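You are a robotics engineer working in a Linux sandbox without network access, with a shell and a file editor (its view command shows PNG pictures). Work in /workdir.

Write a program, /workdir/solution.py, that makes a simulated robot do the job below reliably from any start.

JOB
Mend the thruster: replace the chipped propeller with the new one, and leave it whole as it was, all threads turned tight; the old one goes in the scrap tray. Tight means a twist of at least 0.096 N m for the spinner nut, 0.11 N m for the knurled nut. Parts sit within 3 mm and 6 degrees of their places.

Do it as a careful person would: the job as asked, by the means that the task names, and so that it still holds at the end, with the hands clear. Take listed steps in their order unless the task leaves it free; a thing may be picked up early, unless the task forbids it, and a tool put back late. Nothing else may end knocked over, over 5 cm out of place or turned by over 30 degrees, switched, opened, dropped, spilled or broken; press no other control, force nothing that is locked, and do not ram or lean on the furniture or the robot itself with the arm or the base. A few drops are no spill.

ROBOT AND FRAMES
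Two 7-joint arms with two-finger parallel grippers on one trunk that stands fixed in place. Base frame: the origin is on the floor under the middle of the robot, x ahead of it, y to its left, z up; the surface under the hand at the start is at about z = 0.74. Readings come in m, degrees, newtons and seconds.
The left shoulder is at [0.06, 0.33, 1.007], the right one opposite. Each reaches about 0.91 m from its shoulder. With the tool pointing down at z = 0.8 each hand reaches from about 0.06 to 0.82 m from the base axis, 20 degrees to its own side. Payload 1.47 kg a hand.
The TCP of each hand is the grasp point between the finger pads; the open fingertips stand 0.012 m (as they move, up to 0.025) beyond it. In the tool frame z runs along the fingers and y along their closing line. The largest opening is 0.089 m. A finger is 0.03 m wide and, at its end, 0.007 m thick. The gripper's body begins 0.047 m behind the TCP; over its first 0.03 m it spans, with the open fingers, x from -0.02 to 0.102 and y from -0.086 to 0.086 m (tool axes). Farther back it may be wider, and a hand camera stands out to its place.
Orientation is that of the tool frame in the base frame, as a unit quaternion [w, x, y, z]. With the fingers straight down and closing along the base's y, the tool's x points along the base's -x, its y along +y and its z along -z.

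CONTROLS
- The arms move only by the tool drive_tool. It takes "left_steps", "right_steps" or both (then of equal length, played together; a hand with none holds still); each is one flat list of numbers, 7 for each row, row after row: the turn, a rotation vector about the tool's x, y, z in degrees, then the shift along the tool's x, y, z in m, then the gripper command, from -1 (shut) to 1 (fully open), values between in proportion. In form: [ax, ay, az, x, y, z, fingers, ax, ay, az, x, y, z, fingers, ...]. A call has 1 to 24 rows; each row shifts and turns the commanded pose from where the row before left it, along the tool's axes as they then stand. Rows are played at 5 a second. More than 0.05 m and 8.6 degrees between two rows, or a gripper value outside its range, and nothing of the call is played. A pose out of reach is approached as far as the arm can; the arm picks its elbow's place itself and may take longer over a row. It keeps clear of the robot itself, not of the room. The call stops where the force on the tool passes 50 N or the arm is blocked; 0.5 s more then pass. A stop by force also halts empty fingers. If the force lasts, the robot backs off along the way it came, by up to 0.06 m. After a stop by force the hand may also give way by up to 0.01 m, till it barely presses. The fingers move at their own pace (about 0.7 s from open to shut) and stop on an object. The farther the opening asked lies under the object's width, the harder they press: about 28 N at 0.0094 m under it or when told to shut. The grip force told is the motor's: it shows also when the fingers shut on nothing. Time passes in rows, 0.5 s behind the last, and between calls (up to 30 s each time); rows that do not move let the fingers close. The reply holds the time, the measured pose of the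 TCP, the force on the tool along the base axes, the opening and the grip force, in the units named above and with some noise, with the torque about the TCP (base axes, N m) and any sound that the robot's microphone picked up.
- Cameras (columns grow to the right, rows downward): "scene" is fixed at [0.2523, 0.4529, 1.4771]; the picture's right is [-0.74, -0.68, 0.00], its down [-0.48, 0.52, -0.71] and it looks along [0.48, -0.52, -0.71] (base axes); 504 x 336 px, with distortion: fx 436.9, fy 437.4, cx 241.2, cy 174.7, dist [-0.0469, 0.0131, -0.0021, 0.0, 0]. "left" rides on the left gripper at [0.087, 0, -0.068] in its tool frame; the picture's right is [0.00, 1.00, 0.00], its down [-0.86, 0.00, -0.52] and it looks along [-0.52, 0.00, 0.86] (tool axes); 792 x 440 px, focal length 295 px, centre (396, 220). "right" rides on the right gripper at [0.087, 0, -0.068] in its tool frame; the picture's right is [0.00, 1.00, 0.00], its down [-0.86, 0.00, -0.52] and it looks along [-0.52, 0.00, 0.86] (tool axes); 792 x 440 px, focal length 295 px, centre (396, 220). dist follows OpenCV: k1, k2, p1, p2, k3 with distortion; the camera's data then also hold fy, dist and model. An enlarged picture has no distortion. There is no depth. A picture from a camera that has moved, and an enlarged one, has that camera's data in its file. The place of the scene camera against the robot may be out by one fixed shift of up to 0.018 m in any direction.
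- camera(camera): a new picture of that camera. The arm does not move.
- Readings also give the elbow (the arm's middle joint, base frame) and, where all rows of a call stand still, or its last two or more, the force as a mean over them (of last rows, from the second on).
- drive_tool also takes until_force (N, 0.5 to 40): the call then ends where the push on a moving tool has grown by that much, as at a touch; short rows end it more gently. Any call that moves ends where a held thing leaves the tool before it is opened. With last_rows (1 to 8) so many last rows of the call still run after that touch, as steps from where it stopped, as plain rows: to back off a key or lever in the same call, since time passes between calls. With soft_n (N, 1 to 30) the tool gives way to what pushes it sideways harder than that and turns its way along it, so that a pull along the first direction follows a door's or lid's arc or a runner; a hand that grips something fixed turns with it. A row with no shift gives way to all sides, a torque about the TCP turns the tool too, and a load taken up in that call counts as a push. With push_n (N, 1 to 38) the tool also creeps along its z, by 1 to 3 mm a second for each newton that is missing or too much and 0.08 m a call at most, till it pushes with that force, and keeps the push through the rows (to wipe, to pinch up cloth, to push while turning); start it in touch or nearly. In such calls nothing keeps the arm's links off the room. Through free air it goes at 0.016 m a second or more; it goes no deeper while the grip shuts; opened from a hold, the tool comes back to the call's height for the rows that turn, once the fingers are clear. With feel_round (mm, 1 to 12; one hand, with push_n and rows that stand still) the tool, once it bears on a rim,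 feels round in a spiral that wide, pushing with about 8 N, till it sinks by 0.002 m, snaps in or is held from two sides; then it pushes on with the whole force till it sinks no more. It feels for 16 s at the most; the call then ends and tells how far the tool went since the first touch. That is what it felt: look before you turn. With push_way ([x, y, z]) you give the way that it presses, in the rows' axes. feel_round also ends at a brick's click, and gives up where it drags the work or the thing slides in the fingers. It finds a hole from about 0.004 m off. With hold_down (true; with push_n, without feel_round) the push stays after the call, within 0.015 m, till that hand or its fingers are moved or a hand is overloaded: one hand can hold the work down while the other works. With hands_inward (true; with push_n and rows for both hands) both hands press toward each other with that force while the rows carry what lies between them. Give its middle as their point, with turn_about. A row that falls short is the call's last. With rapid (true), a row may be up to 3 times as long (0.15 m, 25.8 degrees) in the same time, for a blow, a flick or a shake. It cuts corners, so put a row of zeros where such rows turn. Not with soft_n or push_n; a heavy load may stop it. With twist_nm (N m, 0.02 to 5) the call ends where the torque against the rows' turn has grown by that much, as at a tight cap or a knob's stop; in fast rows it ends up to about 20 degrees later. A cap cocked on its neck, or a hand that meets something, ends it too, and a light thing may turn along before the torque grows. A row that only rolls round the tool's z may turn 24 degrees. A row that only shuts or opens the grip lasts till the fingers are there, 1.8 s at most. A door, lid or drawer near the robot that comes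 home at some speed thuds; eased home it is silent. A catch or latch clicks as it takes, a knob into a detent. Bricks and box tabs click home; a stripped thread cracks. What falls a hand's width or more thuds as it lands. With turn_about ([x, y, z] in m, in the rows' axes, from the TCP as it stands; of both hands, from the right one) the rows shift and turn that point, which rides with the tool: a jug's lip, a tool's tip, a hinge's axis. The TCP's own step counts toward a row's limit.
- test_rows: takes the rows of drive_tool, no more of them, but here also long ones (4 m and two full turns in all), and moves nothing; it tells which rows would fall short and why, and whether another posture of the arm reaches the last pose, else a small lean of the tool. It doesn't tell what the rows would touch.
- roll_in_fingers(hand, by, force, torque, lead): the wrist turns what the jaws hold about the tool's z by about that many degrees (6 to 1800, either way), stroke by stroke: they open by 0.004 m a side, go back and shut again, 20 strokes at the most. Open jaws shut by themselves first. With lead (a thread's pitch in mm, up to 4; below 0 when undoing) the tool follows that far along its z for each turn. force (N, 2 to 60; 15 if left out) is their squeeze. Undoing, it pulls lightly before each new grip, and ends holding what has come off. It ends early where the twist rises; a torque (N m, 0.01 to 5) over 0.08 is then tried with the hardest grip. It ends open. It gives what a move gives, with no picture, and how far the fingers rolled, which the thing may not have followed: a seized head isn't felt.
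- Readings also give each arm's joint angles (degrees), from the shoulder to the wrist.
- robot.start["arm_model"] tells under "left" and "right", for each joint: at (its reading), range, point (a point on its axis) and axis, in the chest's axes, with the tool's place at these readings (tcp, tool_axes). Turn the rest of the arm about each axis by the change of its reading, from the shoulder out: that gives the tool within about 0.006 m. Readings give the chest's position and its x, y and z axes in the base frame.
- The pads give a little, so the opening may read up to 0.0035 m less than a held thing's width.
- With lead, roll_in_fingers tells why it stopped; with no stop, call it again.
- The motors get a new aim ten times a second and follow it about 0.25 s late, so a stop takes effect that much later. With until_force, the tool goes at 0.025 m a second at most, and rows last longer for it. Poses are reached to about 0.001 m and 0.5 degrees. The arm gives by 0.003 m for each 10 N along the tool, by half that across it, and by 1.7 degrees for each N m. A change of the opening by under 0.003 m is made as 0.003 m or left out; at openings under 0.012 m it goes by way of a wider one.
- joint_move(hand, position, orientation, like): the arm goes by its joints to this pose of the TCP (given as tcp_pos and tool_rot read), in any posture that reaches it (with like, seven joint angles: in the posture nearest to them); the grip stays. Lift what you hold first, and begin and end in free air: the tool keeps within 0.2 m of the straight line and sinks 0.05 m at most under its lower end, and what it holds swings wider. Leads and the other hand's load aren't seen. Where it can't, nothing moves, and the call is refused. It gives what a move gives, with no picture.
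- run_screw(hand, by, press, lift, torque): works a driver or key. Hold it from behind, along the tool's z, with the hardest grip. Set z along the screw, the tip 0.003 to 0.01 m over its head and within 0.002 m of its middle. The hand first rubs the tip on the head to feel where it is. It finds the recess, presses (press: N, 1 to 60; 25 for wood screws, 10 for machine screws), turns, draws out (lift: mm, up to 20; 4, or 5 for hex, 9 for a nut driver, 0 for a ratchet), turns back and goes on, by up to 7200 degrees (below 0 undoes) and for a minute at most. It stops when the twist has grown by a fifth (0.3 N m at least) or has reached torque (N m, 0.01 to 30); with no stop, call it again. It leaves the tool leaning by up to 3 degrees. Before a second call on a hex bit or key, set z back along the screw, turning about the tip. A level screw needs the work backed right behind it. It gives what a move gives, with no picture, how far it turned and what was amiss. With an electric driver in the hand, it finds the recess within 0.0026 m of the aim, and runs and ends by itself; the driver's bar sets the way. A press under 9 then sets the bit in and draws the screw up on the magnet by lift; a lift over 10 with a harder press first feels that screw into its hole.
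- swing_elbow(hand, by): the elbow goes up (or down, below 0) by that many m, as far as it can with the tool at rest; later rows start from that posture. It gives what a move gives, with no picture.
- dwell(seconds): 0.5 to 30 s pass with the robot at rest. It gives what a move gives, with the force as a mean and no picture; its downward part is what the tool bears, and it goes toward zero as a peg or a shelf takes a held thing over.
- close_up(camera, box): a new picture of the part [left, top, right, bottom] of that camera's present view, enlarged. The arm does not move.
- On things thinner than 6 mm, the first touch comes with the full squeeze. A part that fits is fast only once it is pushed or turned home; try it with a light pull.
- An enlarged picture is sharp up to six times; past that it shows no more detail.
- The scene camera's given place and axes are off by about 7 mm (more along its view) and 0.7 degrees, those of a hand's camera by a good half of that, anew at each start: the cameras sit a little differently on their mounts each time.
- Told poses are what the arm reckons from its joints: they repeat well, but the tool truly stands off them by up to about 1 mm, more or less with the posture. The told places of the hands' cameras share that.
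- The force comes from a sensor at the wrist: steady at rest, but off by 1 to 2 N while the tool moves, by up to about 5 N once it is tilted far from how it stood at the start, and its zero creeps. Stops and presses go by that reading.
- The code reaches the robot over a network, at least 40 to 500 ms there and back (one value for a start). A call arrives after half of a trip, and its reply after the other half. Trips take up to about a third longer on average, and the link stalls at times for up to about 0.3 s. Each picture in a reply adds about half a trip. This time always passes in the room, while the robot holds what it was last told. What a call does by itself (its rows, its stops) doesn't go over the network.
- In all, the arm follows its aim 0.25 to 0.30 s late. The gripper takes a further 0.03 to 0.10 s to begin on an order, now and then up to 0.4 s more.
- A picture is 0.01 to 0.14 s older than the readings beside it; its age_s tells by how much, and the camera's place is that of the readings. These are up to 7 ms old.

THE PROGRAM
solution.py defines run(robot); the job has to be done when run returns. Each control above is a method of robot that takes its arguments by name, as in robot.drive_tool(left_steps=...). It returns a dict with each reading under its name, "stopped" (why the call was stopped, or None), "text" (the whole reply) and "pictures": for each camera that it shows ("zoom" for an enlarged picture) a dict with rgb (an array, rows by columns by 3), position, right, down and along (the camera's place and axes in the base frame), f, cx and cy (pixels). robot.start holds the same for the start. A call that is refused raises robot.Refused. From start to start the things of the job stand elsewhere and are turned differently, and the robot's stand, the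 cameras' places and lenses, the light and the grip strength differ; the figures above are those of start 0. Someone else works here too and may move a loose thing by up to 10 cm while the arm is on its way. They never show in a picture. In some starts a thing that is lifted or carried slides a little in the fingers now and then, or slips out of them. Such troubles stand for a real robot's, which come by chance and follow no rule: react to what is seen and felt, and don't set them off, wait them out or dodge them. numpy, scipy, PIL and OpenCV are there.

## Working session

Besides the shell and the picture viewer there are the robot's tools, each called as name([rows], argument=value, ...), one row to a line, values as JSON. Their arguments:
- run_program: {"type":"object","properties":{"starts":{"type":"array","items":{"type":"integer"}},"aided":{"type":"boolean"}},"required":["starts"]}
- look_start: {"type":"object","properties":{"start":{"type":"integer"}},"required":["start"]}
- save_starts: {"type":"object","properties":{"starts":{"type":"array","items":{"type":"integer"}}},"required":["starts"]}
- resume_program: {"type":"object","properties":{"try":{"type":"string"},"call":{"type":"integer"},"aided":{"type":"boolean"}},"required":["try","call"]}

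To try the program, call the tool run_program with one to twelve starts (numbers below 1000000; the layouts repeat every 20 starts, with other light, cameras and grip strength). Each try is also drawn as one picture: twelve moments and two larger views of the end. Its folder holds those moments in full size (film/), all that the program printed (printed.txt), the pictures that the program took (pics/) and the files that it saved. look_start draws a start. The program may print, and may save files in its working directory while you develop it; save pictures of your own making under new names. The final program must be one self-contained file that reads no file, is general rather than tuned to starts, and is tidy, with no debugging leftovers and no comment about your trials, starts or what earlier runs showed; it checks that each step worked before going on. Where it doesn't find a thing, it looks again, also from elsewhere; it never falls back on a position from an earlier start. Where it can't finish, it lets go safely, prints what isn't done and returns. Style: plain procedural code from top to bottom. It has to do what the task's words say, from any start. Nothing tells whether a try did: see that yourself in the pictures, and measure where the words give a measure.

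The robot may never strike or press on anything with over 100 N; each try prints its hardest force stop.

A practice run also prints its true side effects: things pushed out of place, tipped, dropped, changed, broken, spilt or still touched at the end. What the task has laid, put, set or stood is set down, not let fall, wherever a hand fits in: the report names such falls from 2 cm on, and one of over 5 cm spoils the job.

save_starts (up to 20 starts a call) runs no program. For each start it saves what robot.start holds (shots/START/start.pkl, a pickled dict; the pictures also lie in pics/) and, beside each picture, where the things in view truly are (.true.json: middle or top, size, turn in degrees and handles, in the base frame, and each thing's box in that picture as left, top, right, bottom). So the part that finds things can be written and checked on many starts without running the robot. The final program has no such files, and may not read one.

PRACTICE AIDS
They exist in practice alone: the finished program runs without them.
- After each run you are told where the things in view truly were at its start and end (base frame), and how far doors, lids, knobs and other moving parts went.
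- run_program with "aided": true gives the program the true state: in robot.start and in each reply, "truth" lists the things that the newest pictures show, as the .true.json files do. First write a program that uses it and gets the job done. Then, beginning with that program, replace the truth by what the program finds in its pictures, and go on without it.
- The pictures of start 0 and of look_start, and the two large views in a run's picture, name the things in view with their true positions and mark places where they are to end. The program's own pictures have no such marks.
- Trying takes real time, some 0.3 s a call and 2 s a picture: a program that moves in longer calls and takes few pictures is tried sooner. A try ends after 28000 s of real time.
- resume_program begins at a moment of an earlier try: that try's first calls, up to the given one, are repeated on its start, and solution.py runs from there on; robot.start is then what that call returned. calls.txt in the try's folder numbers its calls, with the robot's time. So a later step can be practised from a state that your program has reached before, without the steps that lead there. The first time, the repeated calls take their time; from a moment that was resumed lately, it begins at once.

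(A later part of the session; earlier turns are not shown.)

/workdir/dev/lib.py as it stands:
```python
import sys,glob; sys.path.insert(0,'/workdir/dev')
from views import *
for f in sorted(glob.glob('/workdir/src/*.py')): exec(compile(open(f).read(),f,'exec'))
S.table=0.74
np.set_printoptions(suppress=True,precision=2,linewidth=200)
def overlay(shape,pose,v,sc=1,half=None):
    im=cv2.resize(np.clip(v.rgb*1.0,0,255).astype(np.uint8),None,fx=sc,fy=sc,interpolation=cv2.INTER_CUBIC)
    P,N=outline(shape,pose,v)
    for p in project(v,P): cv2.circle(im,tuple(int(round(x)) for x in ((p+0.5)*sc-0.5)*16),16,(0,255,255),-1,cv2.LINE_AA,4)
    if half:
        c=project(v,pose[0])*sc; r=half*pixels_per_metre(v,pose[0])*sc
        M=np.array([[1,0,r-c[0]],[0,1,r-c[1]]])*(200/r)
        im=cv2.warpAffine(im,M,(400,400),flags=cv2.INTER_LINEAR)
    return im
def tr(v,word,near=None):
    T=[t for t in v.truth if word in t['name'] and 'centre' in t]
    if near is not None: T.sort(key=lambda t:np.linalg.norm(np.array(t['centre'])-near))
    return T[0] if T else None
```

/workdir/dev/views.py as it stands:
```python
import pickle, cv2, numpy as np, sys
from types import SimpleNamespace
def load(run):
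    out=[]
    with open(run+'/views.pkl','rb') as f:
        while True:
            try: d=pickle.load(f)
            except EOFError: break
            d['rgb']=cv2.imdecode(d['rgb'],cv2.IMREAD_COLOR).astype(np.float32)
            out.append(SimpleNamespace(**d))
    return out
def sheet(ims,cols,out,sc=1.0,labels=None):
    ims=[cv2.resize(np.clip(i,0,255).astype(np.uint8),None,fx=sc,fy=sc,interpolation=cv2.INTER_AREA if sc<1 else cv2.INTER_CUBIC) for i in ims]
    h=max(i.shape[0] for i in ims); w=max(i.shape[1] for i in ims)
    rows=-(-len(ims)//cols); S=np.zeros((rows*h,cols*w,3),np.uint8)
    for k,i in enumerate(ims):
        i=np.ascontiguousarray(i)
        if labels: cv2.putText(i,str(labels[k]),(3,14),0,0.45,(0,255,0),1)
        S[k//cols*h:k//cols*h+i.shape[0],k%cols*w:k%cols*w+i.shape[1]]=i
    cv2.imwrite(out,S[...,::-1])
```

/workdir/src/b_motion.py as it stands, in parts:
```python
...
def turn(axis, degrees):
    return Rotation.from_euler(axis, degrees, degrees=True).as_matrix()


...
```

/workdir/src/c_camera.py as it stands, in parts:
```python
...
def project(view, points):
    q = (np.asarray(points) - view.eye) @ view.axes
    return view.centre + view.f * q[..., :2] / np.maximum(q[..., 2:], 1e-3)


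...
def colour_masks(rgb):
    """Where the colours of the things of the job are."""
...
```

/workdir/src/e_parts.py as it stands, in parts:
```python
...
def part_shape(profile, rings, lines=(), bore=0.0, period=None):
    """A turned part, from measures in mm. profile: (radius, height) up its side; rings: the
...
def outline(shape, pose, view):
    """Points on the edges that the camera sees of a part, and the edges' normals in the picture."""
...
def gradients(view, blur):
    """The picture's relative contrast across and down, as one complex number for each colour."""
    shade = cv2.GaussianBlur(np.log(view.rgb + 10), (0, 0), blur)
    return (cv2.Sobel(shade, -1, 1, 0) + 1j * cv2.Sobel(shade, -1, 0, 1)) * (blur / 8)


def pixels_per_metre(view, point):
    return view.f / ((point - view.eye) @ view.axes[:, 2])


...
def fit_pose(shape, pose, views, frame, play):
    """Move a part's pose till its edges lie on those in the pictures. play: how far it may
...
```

View /tmp/a.png

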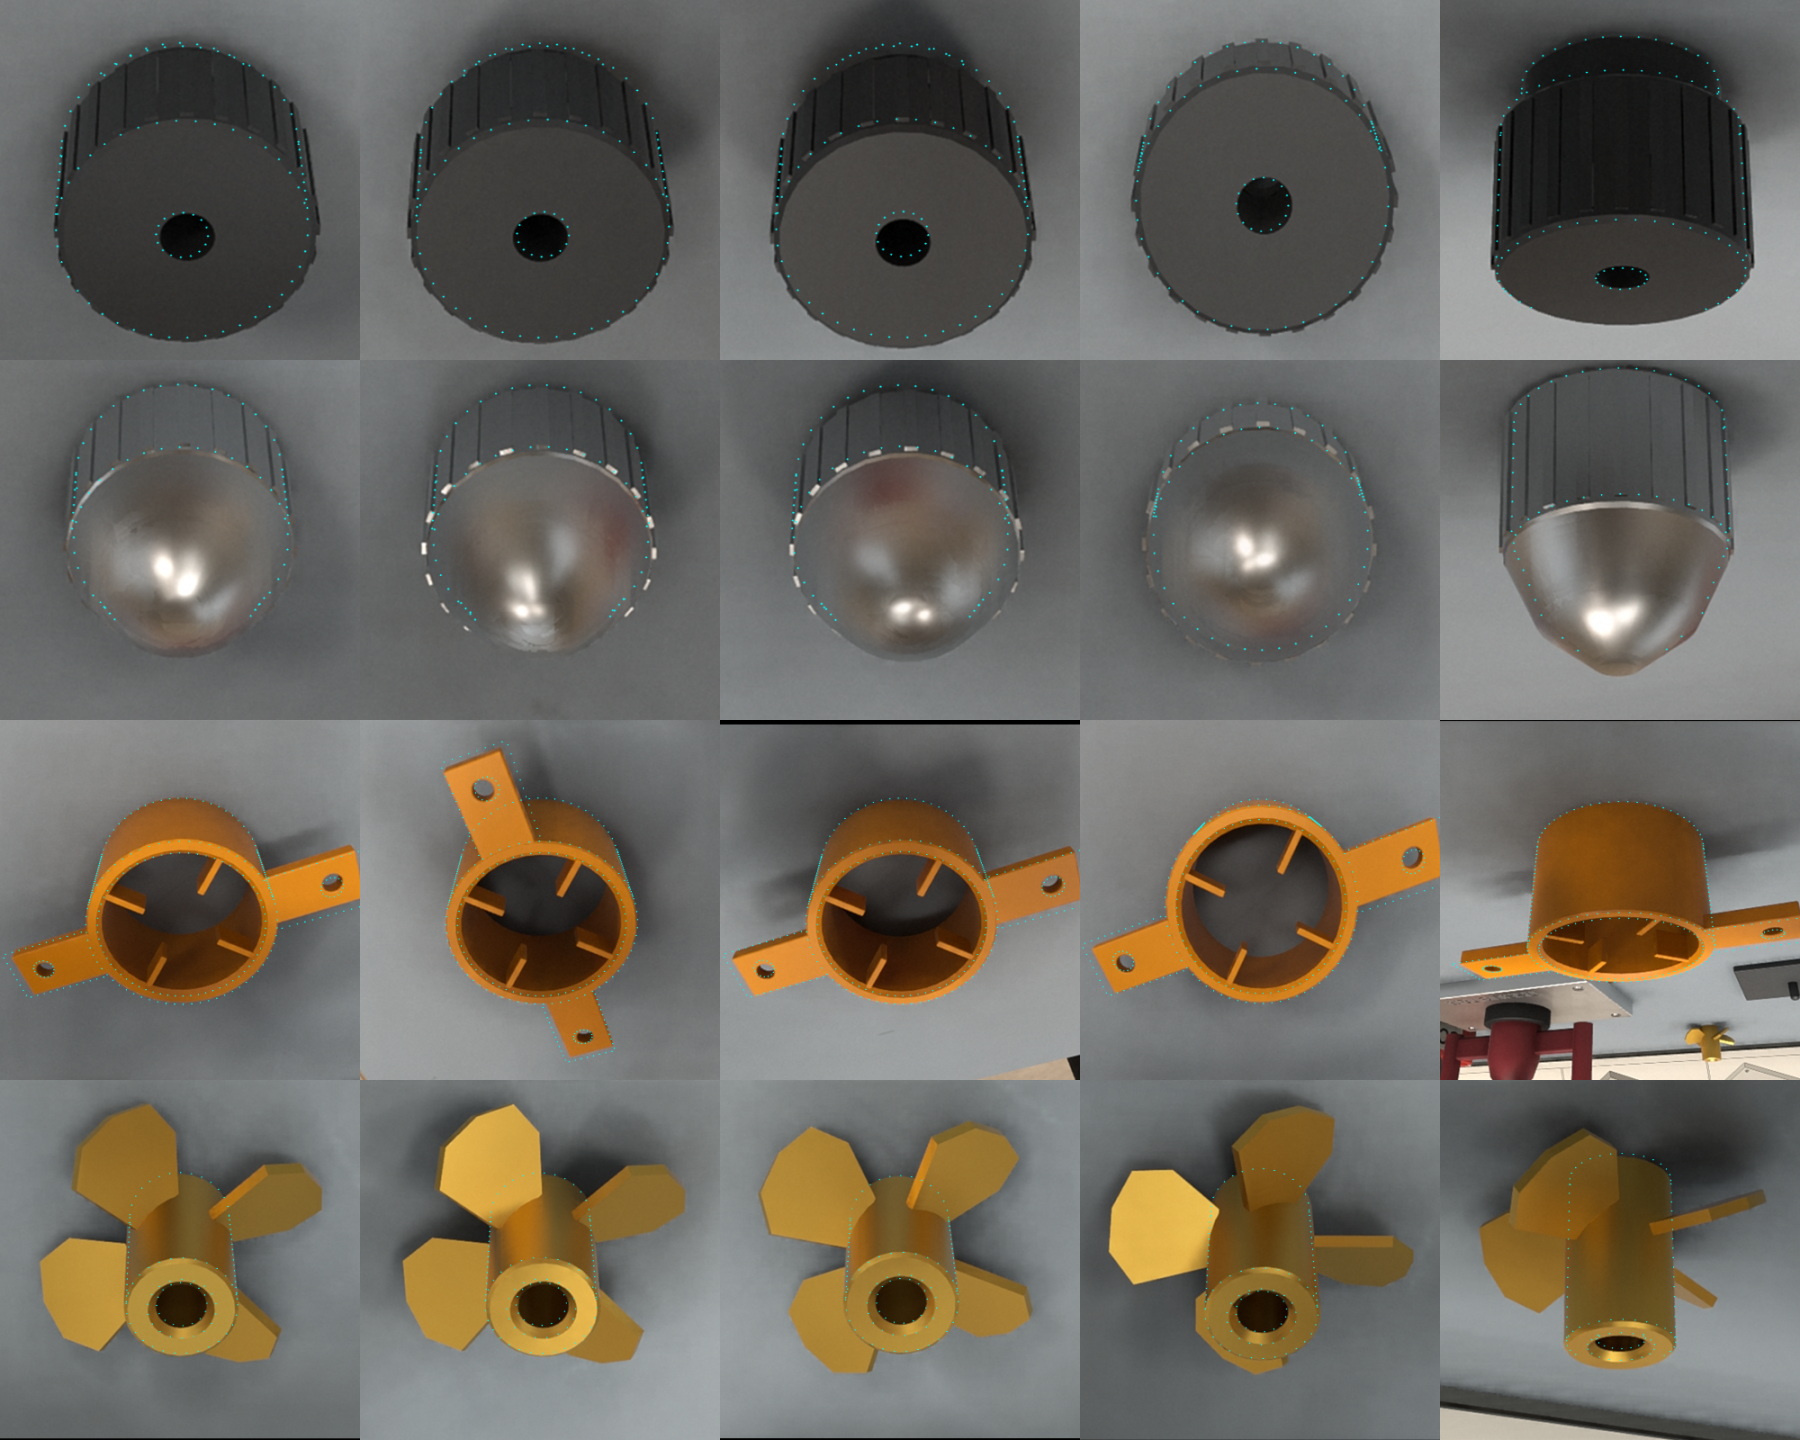

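```bash
cd /workdir && cat > /tmp/m2.py <<'EOF'
exec(open('/workdir/dev/lib.py').read())
from scipy.optimize import minimize
V=load('runs/008_start0')
def blade(d):
    z0,al=d[0],d[1]; uv=[(7,d[2]),(d[3],d[4]),(d[5],d[6]),(d[7],d[8]),(d[7],-d[8]),(d[5],-d[6]),(d[3],-d[4]),(7,-d[2])]
    return [(u,v*np.cos(np.radians(al))+d[9],z0+v*np.sin(np.radians(al))) for u,v in uv]
M=dict(
knurled=(lambda d:part_shape([(d[0],0),(d[0],d[1]),(d[2],d[1]),(d[2],d[3]),(d[4],19)],[(d[0],0,0),(d[2],d[1],0),(d[2],d[3],0),(d[5],19,0)]),[9,4.5,11,18.5,10.5,2.2],[18,19,20,21,22,23,24,25,26,27,30],0.016),
spinner=(lambda d:part_shape([(d[0],0),(d[0],d[1]),(d[2],d[1]+.5),(d[3],d[4]),(d[5],d[6]),(0,24)],[(d[0],0,0),(d[0],d[1],0)]),[10,12.5,9.6,7,19,2.5,23.3],[40,41,43,44,45,46,47,48],0.016),
nozzle=(lambda d:part_shape([(d[0],0),(d[0],37)],[(d[0],0,0),(d[0],36.6,0),(d[1],37,0),(d[2],37,46),(d[2],37,-46)],[[(-d[3],28,37),(-d[3],d[4],37),(d[3],d[4],37),(d[3],28,37)]],25.5,180),[29,25.5,3,8,54],[32,34,35,36,37,38,39],0.06),
new=(lambda d:part_shape([(d[10],0),(d[10],25.4),(6.7,26)],[(d[10],25.4,0),(d[11],26,0),(d[12],d[13],0)],[blade(d)],4.5,90),[7,30,4,12,7,17,5.5,19.5,2.5,0,7.4,4.4,3.2,24.8],range(55,60),0.025))
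ims=[]
for k in sys.argv[1:]:
    mk,d,idx,half=M[k]; d=np.array(d,float); vs=[V[i] for i in idx]; sh=mk(d)
    poses=[]
    for v in vs:
        t=tr(v,k,v.point); c=np.array(t['centre']); yaw={'nozzle':t['yaw']+90,'new':t['yaw']+90+45}.get(k,0)
        if 'held' not in v.tag: c[2]=0.74+sh.height/2
        poses.append((c,turn('z',yaw)))
    if k=='new':
        best=[]
        for al in (-30,30):
          for yw in range(0,90,10):
            d[1]=al; q=fit_pose(mk(d),(poses[0][0],turn('z',yw)),vs[:3],np.eye(3),[.001,.001,1e-5,.01,.01,10]); best.append((q[1],al,yw,q[0]))
        b=max(best,key=lambda x:x[0]); print(b[:3]); d[1]=b[1]; poses=[b[3]]*5
    G={}
    for blur in (0.0006,0.0003,0.0002):
        G=[gradients(v,max(1,blur*pixels_per_metre(v,p[0]))) for v,p in zip(vs,poses)]; G=[(g.real.copy(),g.imag.copy()) for g in G]
        for rep in range(2):
            sh=mk(d); poses=[fit_pose(sh,p,[v],np.eye(3),[.003,.003,5e-4 if 'held' in v.tag else 1e-5,.01,.01,5])[0] for v,p in zip(vs,poses)]
            def sc(d):
                sh=mk(d); s=0
                for v,p,g in zip(vs,poses,G):
                    P,N=outline(sh,p,v); px=project(v,P).astype(np.float32)
                    a=sum(cv2.remap(x,px[:,:1],px[:,1:],cv2.INTER_CUBIC)[:,0]*n[:,None] for x,n in zip(g,(N.real,N.imag)))
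                    s+=((a**2).sum(1)**0.3).mean()
                return s
            for i in range(len(d)):
                st=np.array([-.6,-.3,-.1,0,.1,.3,.6])*(5 if k=='new' and i==1 else 1)
                d[i]+=st[np.argmax([sc(d+np.eye(len(d))[i]*s) for s in st])]
    sh=mk(d); print(k,d,[round(fit_pose(sh,p,[v],np.eye(3),[.003,.003,1e-5,.01,.01,5])[1],2) for v,p in zip(vs,poses)],np.degrees(np.arctan2(poses[0][1][1,0],poses[0][1][0,0])))
    ims+=[overlay(sh,p,v,2,half) for v,p in zip(vs,poses)]
sheet(ims,6,'/tmp/%s.png'%k,0.8)
EOF
(time python3 /tmp/m2.py knurled spinner) 2>&1 | head -4 & (python3 /tmp/m2.py nozzle new); wait
```

```text
knurled [ 9.1  2.8 11.3 18.2 10.4  2.3] [np.float64(0.84), np.float64(0.86), np.float64(0.85), np.float64(0.81), np.float64(0.79), np.float64(0.76), np.float64(0.73), np.float64(0.79), np.float64(0.64), np.float64(0.81), np.float64(0.77)] 0.0001849296080028577
spinner [10.2 12.9 10.4  7.1 18.2  2.6 23.2] [np.float64(0.69), np.float64(0.75), np.float64(0.75), np.float64(0.74), np.float64(0.65), np.float64(0.67), np.float64(0.56), np.float64(0.77)] 3.665449650433946e-05

real	0m8.357s
nozzle [28.8 25.9  2.8  7.9 53.8] [np.float64(0.8), np.float64(0.82), np.float64(0.78), np.float64(0.85), np.float64(0.81), np.float64(0.83), np.float64(0.68)] -0.10583386875206537
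(np.float64(0.5402075420980156), -30, 30)
new [  5.3 -39.    2.5  12.5   6.7  16.9   5.5  20.3   1.9   0.9   7.4   3.    3.3  25.2] [np.float64(0.59), np.float64(0.59), np.float64(0.56), np.float64(0.58), np.float64(0.48)] 31.743545524807928
```

View /tmp/spinner.png

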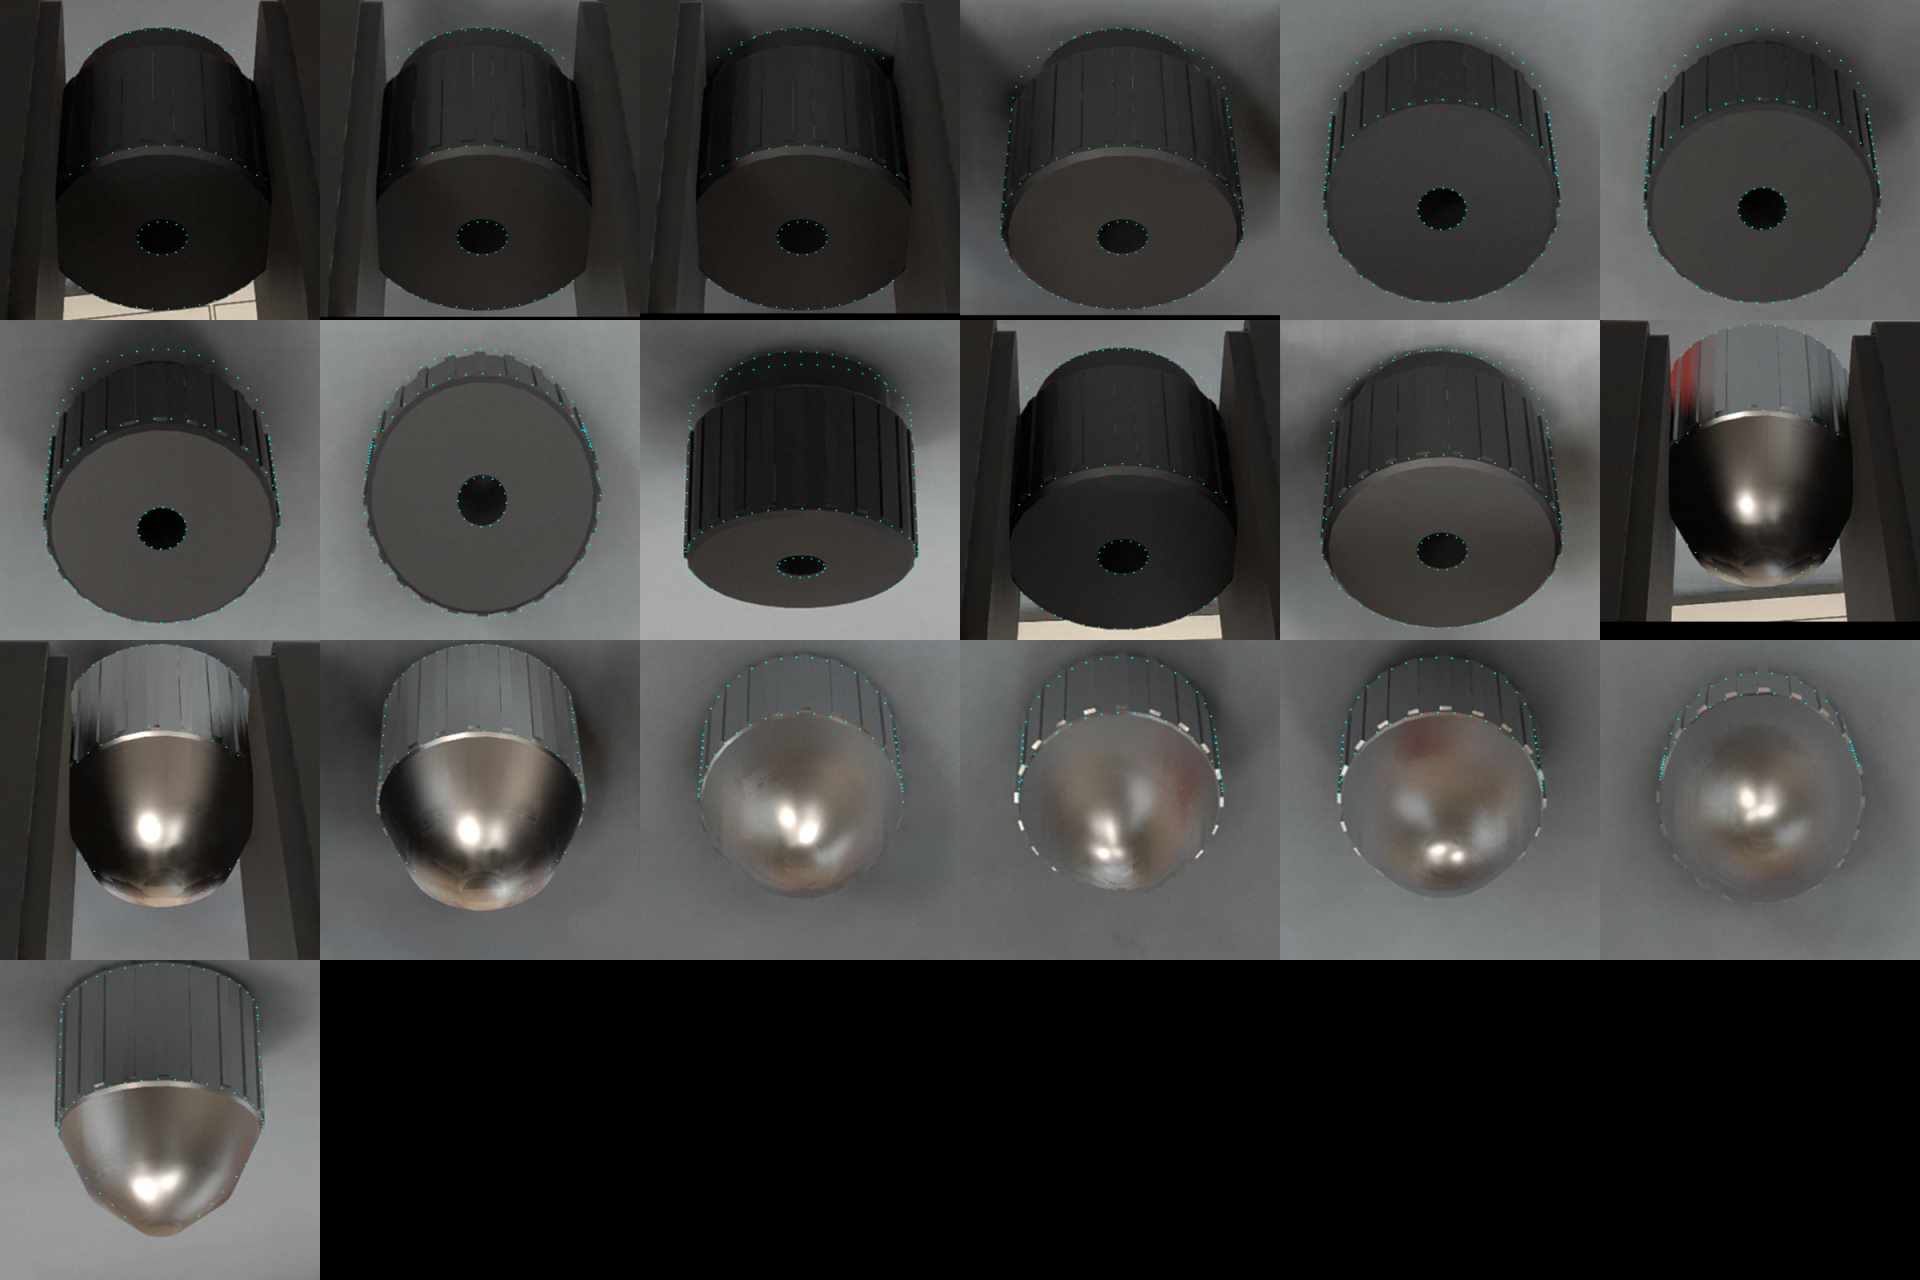

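View /tmp/new.png

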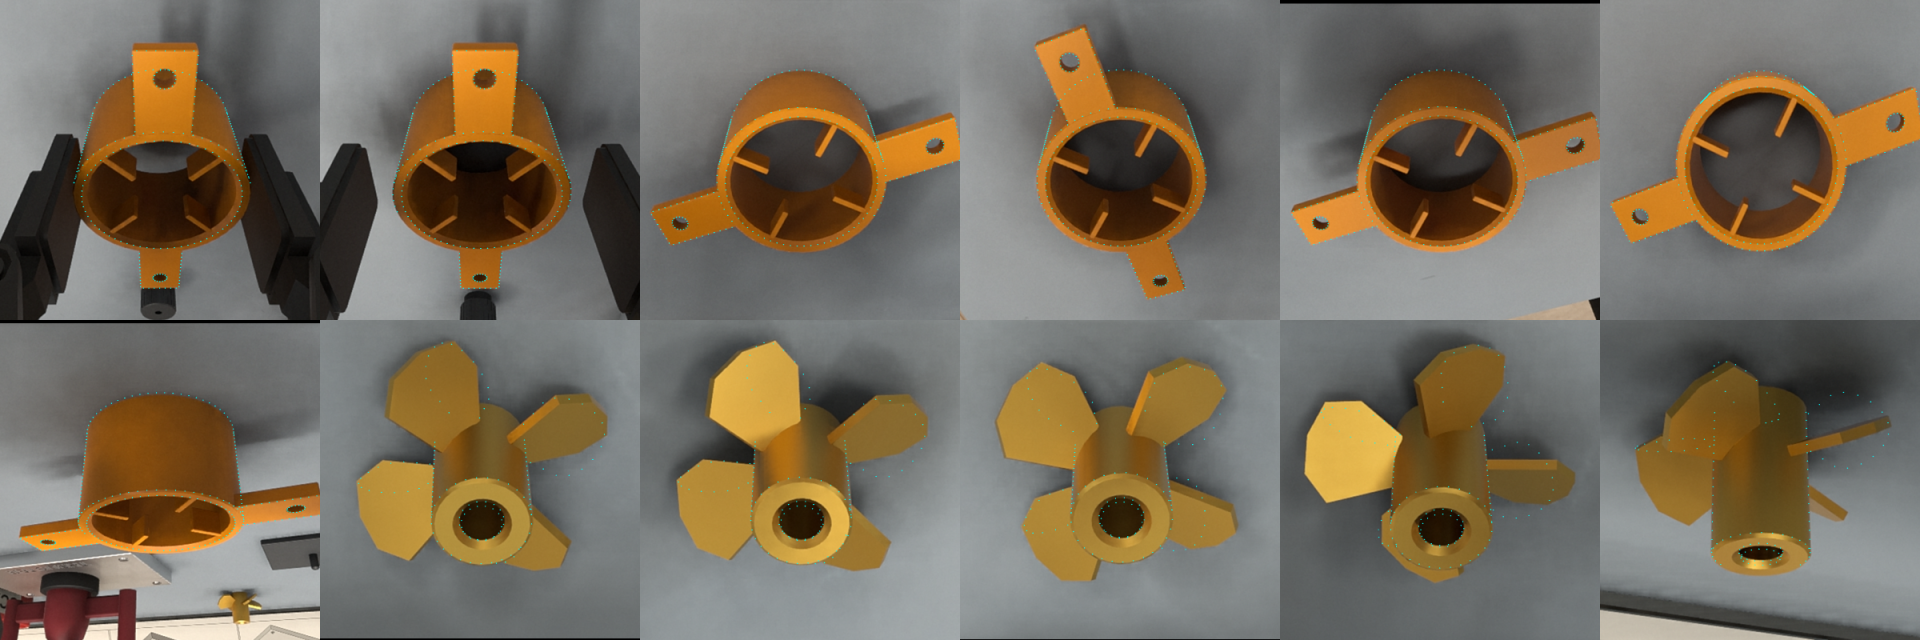

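```bash
cd /workdir && cat > /tmp/m3.py <<'EOF'
exec(open('/workdir/dev/lib.py').read())
from scipy.optimize import minimize
V=load('runs/008_start0'); vs=V[55:60]
hub=part_shape([(7.4,0),(7.4,25.4),(6.7,26)],[(7.4,25.4,0),(3.3,25,0)],bore=4.5)
P=[fit_pose(hub,(np.array([.66425,.131,.753]),np.eye(3)),[v],np.eye(3),[.001,.001,1e-5,.01,.01,1])[0][0] for v in vs]; print(np.array(P)*1000)
masks=[colour_masks(v.rgb).yellow.astype(np.float32) for v in vs]
def corners(d,th):
    z0,al=d[1],np.radians(d[2]); uv=d[4:].reshape(-1,2)
    return np.array([(u,v*np.cos(al)-th*np.sin(al),z0+v*np.sin(al)+th*np.cos(al)) for u,v in uv])
def render(d,v,p):
    m=np.zeros(v.rgb.shape[:2],np.uint8); o=p-[0,0,.013]
    a=np.linspace(0,6.283,40); H=np.r_[np.c_[7.4*np.cos(a),7.4*np.sin(a),0*a],np.c_[7.4*np.cos(a),7.4*np.sin(a),0*a+25.6]]
    for B in [H]+[np.r_[corners(d,d[3]/2),corners(d,-d[3]/2)]@turn('z',d[0]+k*90).T for k in range(4)]:
        cv2.fillConvexPoly(m,cv2.convexHull((project(v,B/1000+o)*16).astype(np.int32)),255,cv2.LINE_AA,4)
    return m/255.
def cost(d): return sum(np.abs(render(d,v,p)-m).sum() for v,p,m in zip(vs,P,masks))
best=min(([yw,z,al,1.4,6,4,12,7,17,5.5,20,2,20,-2,17,-5.5,12,-7,6,-4] for yw in range(0,90,10) for al in(-35,35) for z in (6,9)),key=lambda d:cost(np.array(d,float))); d=np.array(best,float); print(best[:3])
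for st in (2,1,1,.5,.5,.3,.2,.2,.1):
    for i in range(len(d)):
        s=np.array([-1,0,1])*st*(3 if i in(0,2) else .3 if i==3 else 1); d[i]+=s[np.argmin([cost(d+np.eye(len(d))[i]*x) for x in s])]
print(d,cost(d)); print(np.round(corners(d,0),1).tolist())
sheet([np.dstack([render(d,v,p)*255,m*255,m*255])[:,176:616] for v,p,m in zip(vs,P,masks)],5,'/tmp/a.png',0.7)
EOF
time python3 /tmp/m3.py
```

```text
[[664.45 130.89 753.  ]
 [663.98 131.14 753.  ]
 [664.31 130.93 753.  ]
 [664.08 131.08 753.  ]
 [664.9  131.1  753.  ]]
[50, 9, 35]
[50.    9.   34.4   1.34  6.7   4.   17.    7.8  20.1   4.9  21.3   1.8  21.2  -2.7  19.3  -7.5  13.8  -8.5   6.7  -4.  ] 40050.5568627451
[[6.7, 3.3, 11.3], [17.0, 6.4, 13.4], [20.1, 4.0, 11.8], [21.3, 1.5, 10.0], [21.2, -2.2, 7.5], [19.3, -6.2, 4.8], [13.8, -7.0, 4.2], [6.7, -3.3, 6.7]]
real	0m4.020s
user	0m3.820s
sys	0m0.202s
```

View /tmp/a.png

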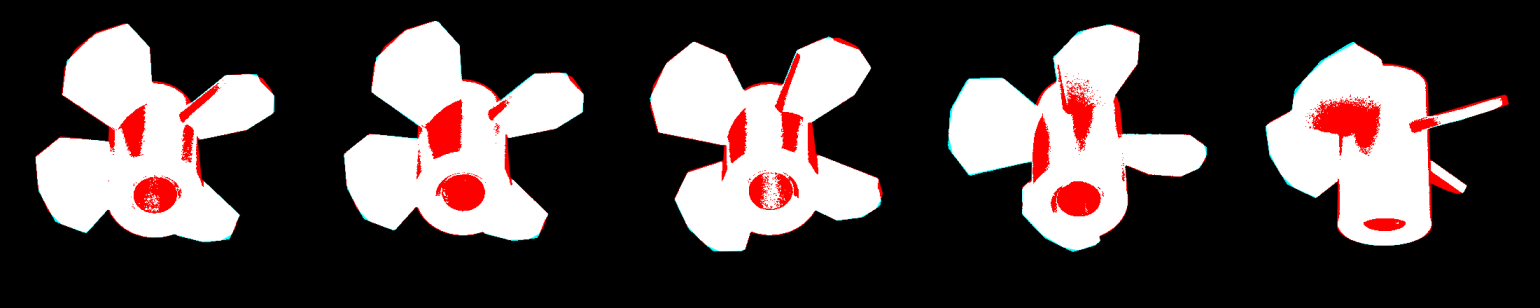

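```bash
cd /workdir/runs/008_start0 && sed -n '62,108p' log.txt | cut -c1-150; sed -n '236,280p' log.txt | cut -c1-150;  grep -n "" calls.txt | sed -n '438,452p' | cut -c1-420
```

```text
    117.4 drive r n14 [ 425.4   29.6 1090.8] yaw 84.7 lean -0.5 roll 0.0 F [0.1, 0.2, 0.1] Mz -0.01 w 0.0889 0.0 q [ 33   7  12  88  -1  84 141] 
    119.3 drive r n6 [535.  -14.1 892. ] yaw 78.6 lean -0.5 roll 0.2 F [-0.1, 0.6, 0.4] Mz -0.01 w 0.0341 0.1 q [ 30  23   4  99  -1  58 136] 
    121.8 drive r n3 [535.9 -16.  855.6] yaw 78.6 lean -0.1 roll -0.2 F [-0.1, 0.2, 0.3] Mz -0.01 w 0.0341 0.1 q [ 31  26   3 102  -2  52 136] 
    123.0 drive r n1 [535.6 -15.4 855.9] yaw 78.6 lean 0.3 roll 0.2 F [-1.1, 1.5, 1.2] Mz -0.01 w 0.0216 27.6 q [ 31  26   3 101  -2  53 136] 
    126.5 drive r n13 [535.7 -16.2 856.5] yaw -11.6 lean -0.3 roll -0.3 F [-0.9, 1.1, 2.8] Mz -0.03 w 0.0216 27.8 q [  -7   36   49  100  -31   59 -11
    127.6 drive r n1 [535.6 -16.5 855.5] yaw -11.6 lean -0.3 roll -0.3 F [-0.3, 0.0, 0.0] Mz -0.01 w 0.0343 0.0 q [  -7   36   49  100  -32   59 -115]
    130.9 drive r n13 [535.6 -16.4 855.9] yaw 78.3 lean 0.2 roll -0.0 F [-0.1, 0.3, -0.2] Mz -0.01 w 0.0343 0.0 q [ 32  26   2 102  -1  53 136] 
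    132.0 drive r n1 [535.2 -16.1 855.4] yaw 78.6 lean 0.2 roll -0.1 F [0.0, 0.3, -0.2] Mz -0.01 w 0.0216 27.9 q [ 32  26   2 102  -1  53 136] 
    135.4 drive r n13 [535.3 -16.2 856.2] yaw -11.6 lean -0.3 roll -0.2 F [-0.6, 0.2, 0.2] Mz 0.01 w 0.0211 27.5 q [  -7   36   50  100  -32   59 -115
    136.5 drive r n1 [535.3 -16.2 856.2] yaw -11.6 lean -0.3 roll -0.2 F [-0.1, 0.2, 0.3] Mz 0.0 w 0.0343 0.0 q [  -7   36   49  100  -32   59 -115] 
    139.8 drive r n13 [535.8 -16.8 855.5] yaw 78.0 lean 0.3 roll -0.0 F [-0.2, 0.0, -0.1] Mz -0.01 w 0.0343 0.1 q [ 31  26   2 101  -2  53 136] 
    140.9 drive r n1 [535.4 -16.3 855.9] yaw 78.2 lean 0.3 roll -0.0 F [-0.9, 0.3, 0.1] Mz -0.03 w 0.0211 28.0 q [ 31  26   2 102  -2  53 136] 
    144.3 drive r n13 [535.3 -16.1 856.5] yaw -11.8 lean -0.4 roll -0.3 F [-0.8, -1.1, 2.5] Mz -0.03 w 0.0211 27.9 q [  -7   35   48  100  -31   58 -1
    145.4 drive r n1 [535.  -16.1 855.2] yaw -11.8 lean -0.4 roll -0.3 F [-0.3, 0.1, 0.0] Mz -0.01 w 0.0341 0.0 q [  -6   35   48  100  -31   58 -115]
    148.7 drive r n13 [536.1 -16.5 855.9] yaw 77.9 lean 0.1 roll -0.1 F [-0.2, 0.2, 0.3] Mz 0.0 w 0.0341 0.1 q [ 33  26   1 101  -1  53 136] 
    149.7 drive r n1 [535.5 -15.6 855.9] yaw 78.6 lean 0.2 roll -0.0 F [-0.6, 0.2, 0.0] Mz -0.02 w 0.0211 27.3 q [ 33  26   1 101  -1  53 135] 
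    153.0 drive r n13 [535.1 -16.2 856.3] yaw -11.8 lean -0.3 roll 0.1 F [-1.3, -0.5, 2.1] Mz 0.0 w 0.0209 28.0 q [  -7   36   49  100  -31   58 -115]
    154.1 drive r n1 [535.3 -16.2 855.3] yaw -11.9 lean -0.0 roll -0.3 F [-0.4, -0.1, 0.0] Mz -0.01 w 0.0337 0.0 q [  -7   36   49  100  -31   59 -115
    157.4 drive r n13 [535.7 -16.7 855.2] yaw 78.3 lean -0.1 roll -0.2 F [-0.2, 0.1, 0.2] Mz -0.01 w 0.0337 0.1 q [ 32  26   2 102  -1  52 136] 
    158.7 drive r n1 [535.3 -16.4 855.3] yaw 78.6 lean -0.0 roll -0.2 F [-1.1, 0.0, 0.7] Mz 0.0 w 0.0205 28.2 q [ 32  26   2 102  -1  52 136] 
    162.1 drive r n13 [535.1 -16.1 856.2] yaw -11.6 lean -0.2 roll 0.0 F [-0.9, -1.0, 2.0] Mz -0.02 w 0.0205 28.1 q [  -8   36   50  100  -32   59 -11
    163.2 drive r n1 [535.1 -16.  856.1] yaw -11.6 lean -0.2 roll 0.0 F [-0.3, 0.1, 0.1] Mz -0.01 w 0.0337 0.1 q [  -8   36   50  100  -32   59 -115] 
    166.6 drive r n13 [535.6 -16.2 855.7] yaw 78.3 lean 0.1 roll -0.3 F [-0.3, 0.2, 0.0] Mz -0.01 w 0.0337 0.0 q [ 31  26   2 102  -2  53 136] 
    167.7 drive r n1 [535.1 -16.1 855.5] yaw 78.4 lean 0.1 roll -0.2 F [-1.6, -0.2, 0.1] Mz 0.0 w 0.0205 28.1 q [ 31  26   3 102  -2  53 136] 
    171.0 drive r n13 [535.2 -16.3 856.2] yaw -11.4 lean -0.1 roll 0.0 F [-1.0, -0.4, 1.9] Mz -0.01 w 0.0205 27.4 q [  -7   36   49  100  -31   58 -11
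    172.3 drive r n1 [535.4 -16.1 855.1] yaw -11.6 lean -0.2 roll -0.1 F [-0.2, 0.1, 0.2] Mz 0.0 w 0.0343 0.1 q [  -7   36   48  100  -31   58 -115] 
    175.6 drive r n13 [535.8 -15.7 856. ] yaw 78.2 lean 0.1 roll 0.1 F [-0.2, -0.2, 0.2] Mz -0.01 w 0.0343 0.1 q [ 32  26   1 101  -1  53 136] 
    176.9 drive r n1 [535.4 -15.9 855.7] yaw 78.4 lean 0.1 roll 0.1 F [-2.0, -0.6, 0.5] Mz -0.02 w 0.0205 28.3 q [ 32  26   2 101  -1  53 136] 
    180.2 drive r n13 [535.7 -16.4 856.5] yaw -11.5 lean -0.1 roll 0.0 F [-1.9, 0.3, 2.3] Mz 0.0 w 0.0205 27.4 q [  -7   36   49  100  -32   59 -115] 
    181.3 drive r n1 [535.7 -16.4 855.2] yaw -11.5 lean -0.5 roll -0.3 F [0.0, 0.2, 0.4] Mz 0.0 w 0.0343 0.0 q [  -7   36   49  100  -32   59 -114] 
    184.6 drive r n13 [536.1 -16.2 855.4] yaw 78.1 lean 0.3 roll -0.4 F [-0.2, 0.0, 0.0] Mz -0.01 w 0.0343 0.0 q [ 33  26   0 102  -1  53 136] 
    185.8 drive r n1 [535.4 -15.9 855.3] yaw 78.2 lean 0.1 roll -0.2 F [-1.8, -0.2, 0.4] Mz -0.01 w 0.0205 28.3 q [ 33  26   0 102  -1  53 136] 
    189.2 drive r n13 [535.8 -16.8 856.4] yaw -11.7 lean -0.2 roll 0.0 F [-0.3, 0.1, 0.2] Mz -0.02 w 0.0205 27.2 q [  -7   35   48  100  -31   58 -115
    190.2 drive r n1 [535.8 -16.4 856.2] yaw -11.8 lean -0.2 roll 0.0 F [-0.2, 0.2, 0.3] Mz -0.01 w 0.0343 0.1 q [  -7   35   48  100  -31   58 -115] 
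    193.7 drive r n13 [535.4 -16.1 855.9] yaw 78.1 lean 0.3 roll -0.5 F [-0.2, -0.2, 0.0] Mz 0.0 w 0.0343 0.2 q [ 32  26   2 102  -2  53 136] 
    194.8 drive r n1 [535.2 -16.2 855.5] yaw 78.2 lean 0.5 roll -0.4 F [-0.2, 0.0, 0.2] Mz 0.0 w 0.02 28.1 q [ 32  26   2 102  -2  53 136] 
    198.2 drive r n13 [535.3 -16.3 855.7] yaw -11.6 lean -0.1 roll -0.2 F [-0.4, 0.0, 0.4] Mz -0.01 w 0.02 28.0 q [  -7   36   49  100  -32   59 -115]
    199.9 drive r n5 [535.7 -16.5 875.4] yaw -11.8 lean -0.1 roll -0.2 F [-0.3, 0.0, -0.2] Mz -0.01 w 0.02 28.4 q [  -8   34   50   99  -30   61 -116]
    200.8 drive r n1 [535.4 -16.7 904. ] yaw -11.8 lean -0.0 roll -0.2 F [0.0, 0.1, -0.3] Mz 0.0 w 0.02 28.1 q [  -8   32   52   97  -28   65 -117] 
   pic 18 park
    204.6 drive r n8 [395.4   9.7 909.5] yaw -11.8 lean -0.1 roll -0.2 F [-0.4, 0.2, -0.1] Mz -0.01 w 0.02 27.8 q [ -17   12   65  120  -13   55 -113]
    206.8 drive r n7 [394.8   8.8 780.3] yaw -11.7 lean -0.1 roll -0.2 F [-0.2, -0.1, 0.1] Mz -0.01 w 0.02 28.0 q [ -2  28  48 125 -34  40 -99] 
   pic 19 park
    210.4 drive r n7 [396.3   9.4 764.8] yaw -11.8 lean -0.1 roll -0.2 F [-0.4, 0.0, 0.5] Mz 0.0 w 0.02 28.0 q [ -1  31  46 125 -36  39 -97] stopped i
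   pic 20 park
    212.9 drive r n1 [396.3   9.5 764.8] yaw -11.8 lean -0.1 roll -0.2 F [-0.4, 0.1, 0.0] Mz 0.0 w 0.0385 0.2 q [ -1  31  46 125 -36  39 -97] 
   pic 21 park
    431.9 drive r n4 [536.2  29.2 847.5] yaw 82.1 lean 0.1 roll 0.1 F [-0.1, -0.1, 0.4] Mz -0.01 w 0.0308 0.0 q [ 63  36 -32  93  21  57 122] 
    433.2 drive r n1 [535.5  29.6 847.7] yaw 82.0 lean 0.1 roll 0.2 F [-1.6, -0.1, 0.7] Mz -0.05 w 0.0196 27.9 q [ 63  36 -32  94  21  57 122] 
    436.5 drive r n13 [535.4  29.6 848.6] yaw -7.9 lean -0.1 roll -0.1 F [-0.1, 0.0, -1.4] Mz -0.03 w 0.0196 27.8 q [  22   32   18   94  -12   55 -12
    437.6 drive r n1 [535.5  29.7 849.7] yaw -7.9 lean -0.1 roll -0.1 F [0.0, -0.2, 0.0] Mz -0.01 w 0.0308 0.0 q [  22   32   18   94  -12   56 -128] 
    441.0 drive r n13 [535.7  29.6 848.8] yaw 81.6 lean -0.2 roll -0.1 F [0.0, 0.0, 0.3] Mz -0.01 w 0.0308 0.1 q [ 62  35 -30  94  20  57 123] 
    442.9 drive r n1 [535.4  29.6 848.8] yaw 81.6 lean -0.2 roll 0.0 F [-1.6, 0.3, 0.5] Mz -0.03 w 0.0196 27.7 q [ 62  35 -30  94  20  57 123] 
    446.2 drive r n13 [535.4  29.5 849.8] yaw -8.0 lean 0.2 roll 0.2 F [-2.4, 1.3, 0.5] Mz 0.0 w 0.0196 28.3 q [  22   32   18   94  -11   55 -128] 
    447.3 drive r n1 [536.2  28.9 850. ] yaw -8.0 lean 0.2 roll 0.2 F [0.0, 0.1, 0.0] Mz -0.02 w 0.0308 0.1 q [  22   32   18   94  -11   56 -128] 
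    450.7 drive r n13 [536.9  29.3 850.4] yaw 81.7 lean 0.0 roll 0.3 F [0.0, -0.1, 0.0] Mz 0.0 w 0.0308 0.1 q [ 61  35 -30  93  20  58 123] 
    452.0 drive r n1 [535.6  29.6 850.4] yaw 81.8 lean 0.1 roll 0.6 F [-2.6, -0.3, 0.9] Mz -0.02 w 0.0196 27.8 q [ 61  35 -30  93  20  58 123] 
    455.3 drive r n13 [535.5  29.5 851. ] yaw -8.1 lean 0.1 roll 0.1 F [-1.9, 1.6, -0.1] Mz -0.02 w 0.0196 27.6 q [  22   32   18   94  -11   56 -128]
    456.4 drive r n1 [536.4  29.  851.3] yaw -8.0 lean 0.1 roll 0.1 F [-0.3, 0.1, 0.3] Mz -0.01 w 0.0304 0.0 q [  22   32   18   94  -11   56 -128] 
    459.7 drive r n13 [536.5  28.9 851.3] yaw 81.6 lean -0.4 roll -0.1 F [0.3, 0.0, 0.2] Mz -0.01 w 0.0304 0.0 q [ 62  35 -31  94  21  57 123] 
    461.0 drive r n1 [535.7  29.2 851.6] yaw 81.8 lean -0.1 roll 0.4 F [-2.3, 0.4, 1.6] Mz -0.03 w 0.0196 28.4 q [ 62  35 -30  93  20  58 123] 
    464.2 drive r n13 [535.1  29.6 852.3] yaw -7.8 lean 0.5 roll 0.1 F [-3.2, 0.7, 0.9] Mz -0.02 w 0.0191 28.2 q [  23   32   17   94  -10   56 -129] 
    465.3 drive r n1 [536.7  29.6 852.4] yaw -8.3 lean -0.0 roll -0.2 F [0.1, 0.0, 0.1] Mz -0.01 w 0.0304 0.0 q [  24   32   16   94  -11   56 -128] 
    468.6 drive r n13 [535.9  29.2 852. ] yaw 81.7 lean -0.1 roll 0.2 F [0.2, -0.1, 0.0] Mz -0.01 w 0.0304 0.2 q [ 62  35 -31  94  21  58 122] 
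    469.7 drive r n1 [535.4  29.3 852.1] yaw 81.8 lean -0.2 roll 0.2 F [-2.3, -0.3, 0.5] Mz -0.03 w 0.0191 27.7 q [ 62  35 -31  94  21  58 122] 
    473.0 drive r n13 [535.3  29.6 853.1] yaw -8.0 lean 0.1 roll 0.1 F [-3.2, 0.7, 0.2] Mz -0.03 w 0.0191 27.2 q [  22   32   18   94  -12   56 -128] 
    474.1 drive r n1 [536.5  29.5 854.1] yaw -8.3 lean 0.1 roll 0.1 F [0.1, 0.1, 0.1] Mz -0.01 w 0.0312 0.1 q [  22   32   18   94  -12   56 -128] 
    477.5 drive r n13 [536.2  29.1 854.4] yaw 81.7 lean -0.3 roll 0.2 F [-0.2, -0.1, 0.2] Mz -0.01 w 0.0312 0.0 q [ 62  35 -31  94  21  58 122] 
    478.6 drive r n1 [535.6  29.5 854.5] yaw 81.8 lean -0.3 roll 0.3 F [-2.3, -0.3, 0.6] Mz -0.03 w 0.0191 28.0 q [ 62  35 -31  94  21  58 122] 
    481.9 drive r n13 [535.1  29.5 855. ] yaw -8.1 lean 0.2 roll -0.1 F [-4.3, -0.2, 0.7] Mz -0.02 w 0.0191 28.3 q [  22   32   18   94  -11   56 -128
    483.4 drive r n1 [535.1  29.4 855.1] yaw -8.0 lean 0.2 roll -0.0 F [-0.4, -0.1, 0.1] Mz -0.01 w 0.0308 0.0 q [  22   32   18   94  -11   56 -128] 
    486.7 drive r n13 [536.2  29.2 855.3] yaw 81.6 lean -0.3 roll 0.2 F [0.3, 0.2, 0.4] Mz 0.0 w 0.0308 0.1 q [ 59  34 -28  94  18  57 124] 
    488.0 drive r n1 [535.6  29.4 855.2] yaw 81.7 lean -0.1 roll 0.2 F [-2.3, -0.4, 0.4] Mz -0.03 w 0.0191 27.9 q [ 59  34 -28  94  18  57 124] 
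    491.3 drive r n13 [535.5  29.6 855.8] yaw -7.9 lean 0.1 roll -0.0 F [-1.2, 2.5, -0.8] Mz -0.03 w 0.0191 27.8 q [  21   32   20   94  -12   57 -127
    492.4 drive r n1 [536.3  28.9 857. ] yaw -8.4 lean 0.2 roll -0.0 F [0.1, 0.0, 0.1] Mz -0.01 w 0.0308 0.1 q [  21   32   20   94  -12   57 -127] 
    495.8 drive r n13 [536.2  29.6 857. ] yaw 81.9 lean -0.2 roll 0.0 F [0.1, -0.1, 0.2] Mz -0.01 w 0.0308 0.0 q [ 60  34 -29  93  19  58 124] 
    496.9 drive r n1 [535.6  29.6 857. ] yaw 82.0 lean -0.2 roll 0.1 F [-2.0, 1.1, 0.1] Mz -0.02 w 0.0191 28.1 q [ 60  34 -29  94  19  58 124] 
    500.2 drive r n13 [536.   29.2 857.6] yaw -8.1 lean 0.1 roll -0.0 F [-1.1, 1.7, 0.1] Mz -0.01 w 0.0187 28.6 q [  21   32   20   94  -12   57 -127]
    501.3 drive r n1 [536.   29.2 857.6] yaw -8.1 lean 0.1 roll -0.0 F [0.0, 0.0, 0.2] Mz -0.01 w 0.0308 0.1 q [  21   32   20   94  -12   57 -127] 
    504.6 drive r n13 [536.5  28.7 857.9] yaw 81.7 lean -0.2 roll 0.1 F [-0.1, 0.1, 0.1] Mz -0.01 w 0.0308 0.1 q [ 59  33 -28  93  18  58 124] 
    505.9 drive r n1 [536.   29.  858.1] yaw 82.0 lean -0.2 roll 0.2 F [-2.5, 0.2, 0.9] Mz -0.01 w 0.0187 27.9 q [ 59  33 -28  93  18  58 124] 
    509.1 drive r n13 [535.3  29.7 859. ] yaw -7.8 lean 0.2 roll 0.2 F [-2.9, 0.4, 0.3] Mz 0.0 w 0.0187 27.9 q [  21   32   20   94  -12   57 -128] 
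    511.6 drive r n5 [536.4  29.1 879.2] yaw -8.3 lean 0.1 roll 0.2 F [0.0, 0.2, -0.1] Mz -0.01 w 0.0187 27.9 q [  21   30   20   92  -11   59 -128] 
    512.7 drive r n1 [535.4  29.6 914.1] yaw -8.3 lean 0.1 roll 0.2 F [0.0, -0.2, -0.2] Mz -0.01 w 0.0187 28.1 q [  21   28   21   90  -10   64 -128] 
   pic 40 park
    517.0 drive r n11 [ 395.2 -101.2  910.5] yaw -7.8 lean 0.2 roll -0.1 F [-0.1, -0.1, -0.5] Mz -0.01 w 0.0187 28.0 q [  13   -8   21  135    4   53 
    519.0 drive r n7 [ 396.1 -100.8  777.2] yaw -7.8 lean -0.2 roll -0.2 F [0.3, -0.1, -0.2] Mz 0.0 w 0.0187 27.8 q [  13   10   20  142   -8   29 -13
   pic 41 park
    522.0 drive r n7 [ 395.6 -101.   769.9] yaw -7.8 lean -0.2 roll -0.2 F [-0.3, 0.1, 0.4] Mz -0.01 w 0.0187 27.6 q [  14   11   20  142   -9   28 -1
   pic 42 park
    524.5 drive r n1 [ 395.8 -100.9  769.9] yaw -7.8 lean -0.2 roll -0.2 F [0.0, 0.2, 0.0] Mz -0.01 w 0.0348 0.0 q [  14   11   20  142   -9   28 -131
   pic 43 park
438:438 657.4 s drive_tool
439:439 659.5 s drive_tool
440:440 660.5 s drive_tool
441:441 662.0 s drive_tool
442:442 663.9 s drive_tool
443:443 665.0 s dwell
444:444 668.0 s drive_tool
445:445 668.9 s drive_tool
446:446 674.4 s drive_tool
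447:447 678.3 s drive_tool
448:448 679.4 s drive_tool
449:449 682.6 s drive_tool
450:450 683.7 s drive_tool
451:451 687.0 s drive_tool
452:452 688.1 s drive_tool
```

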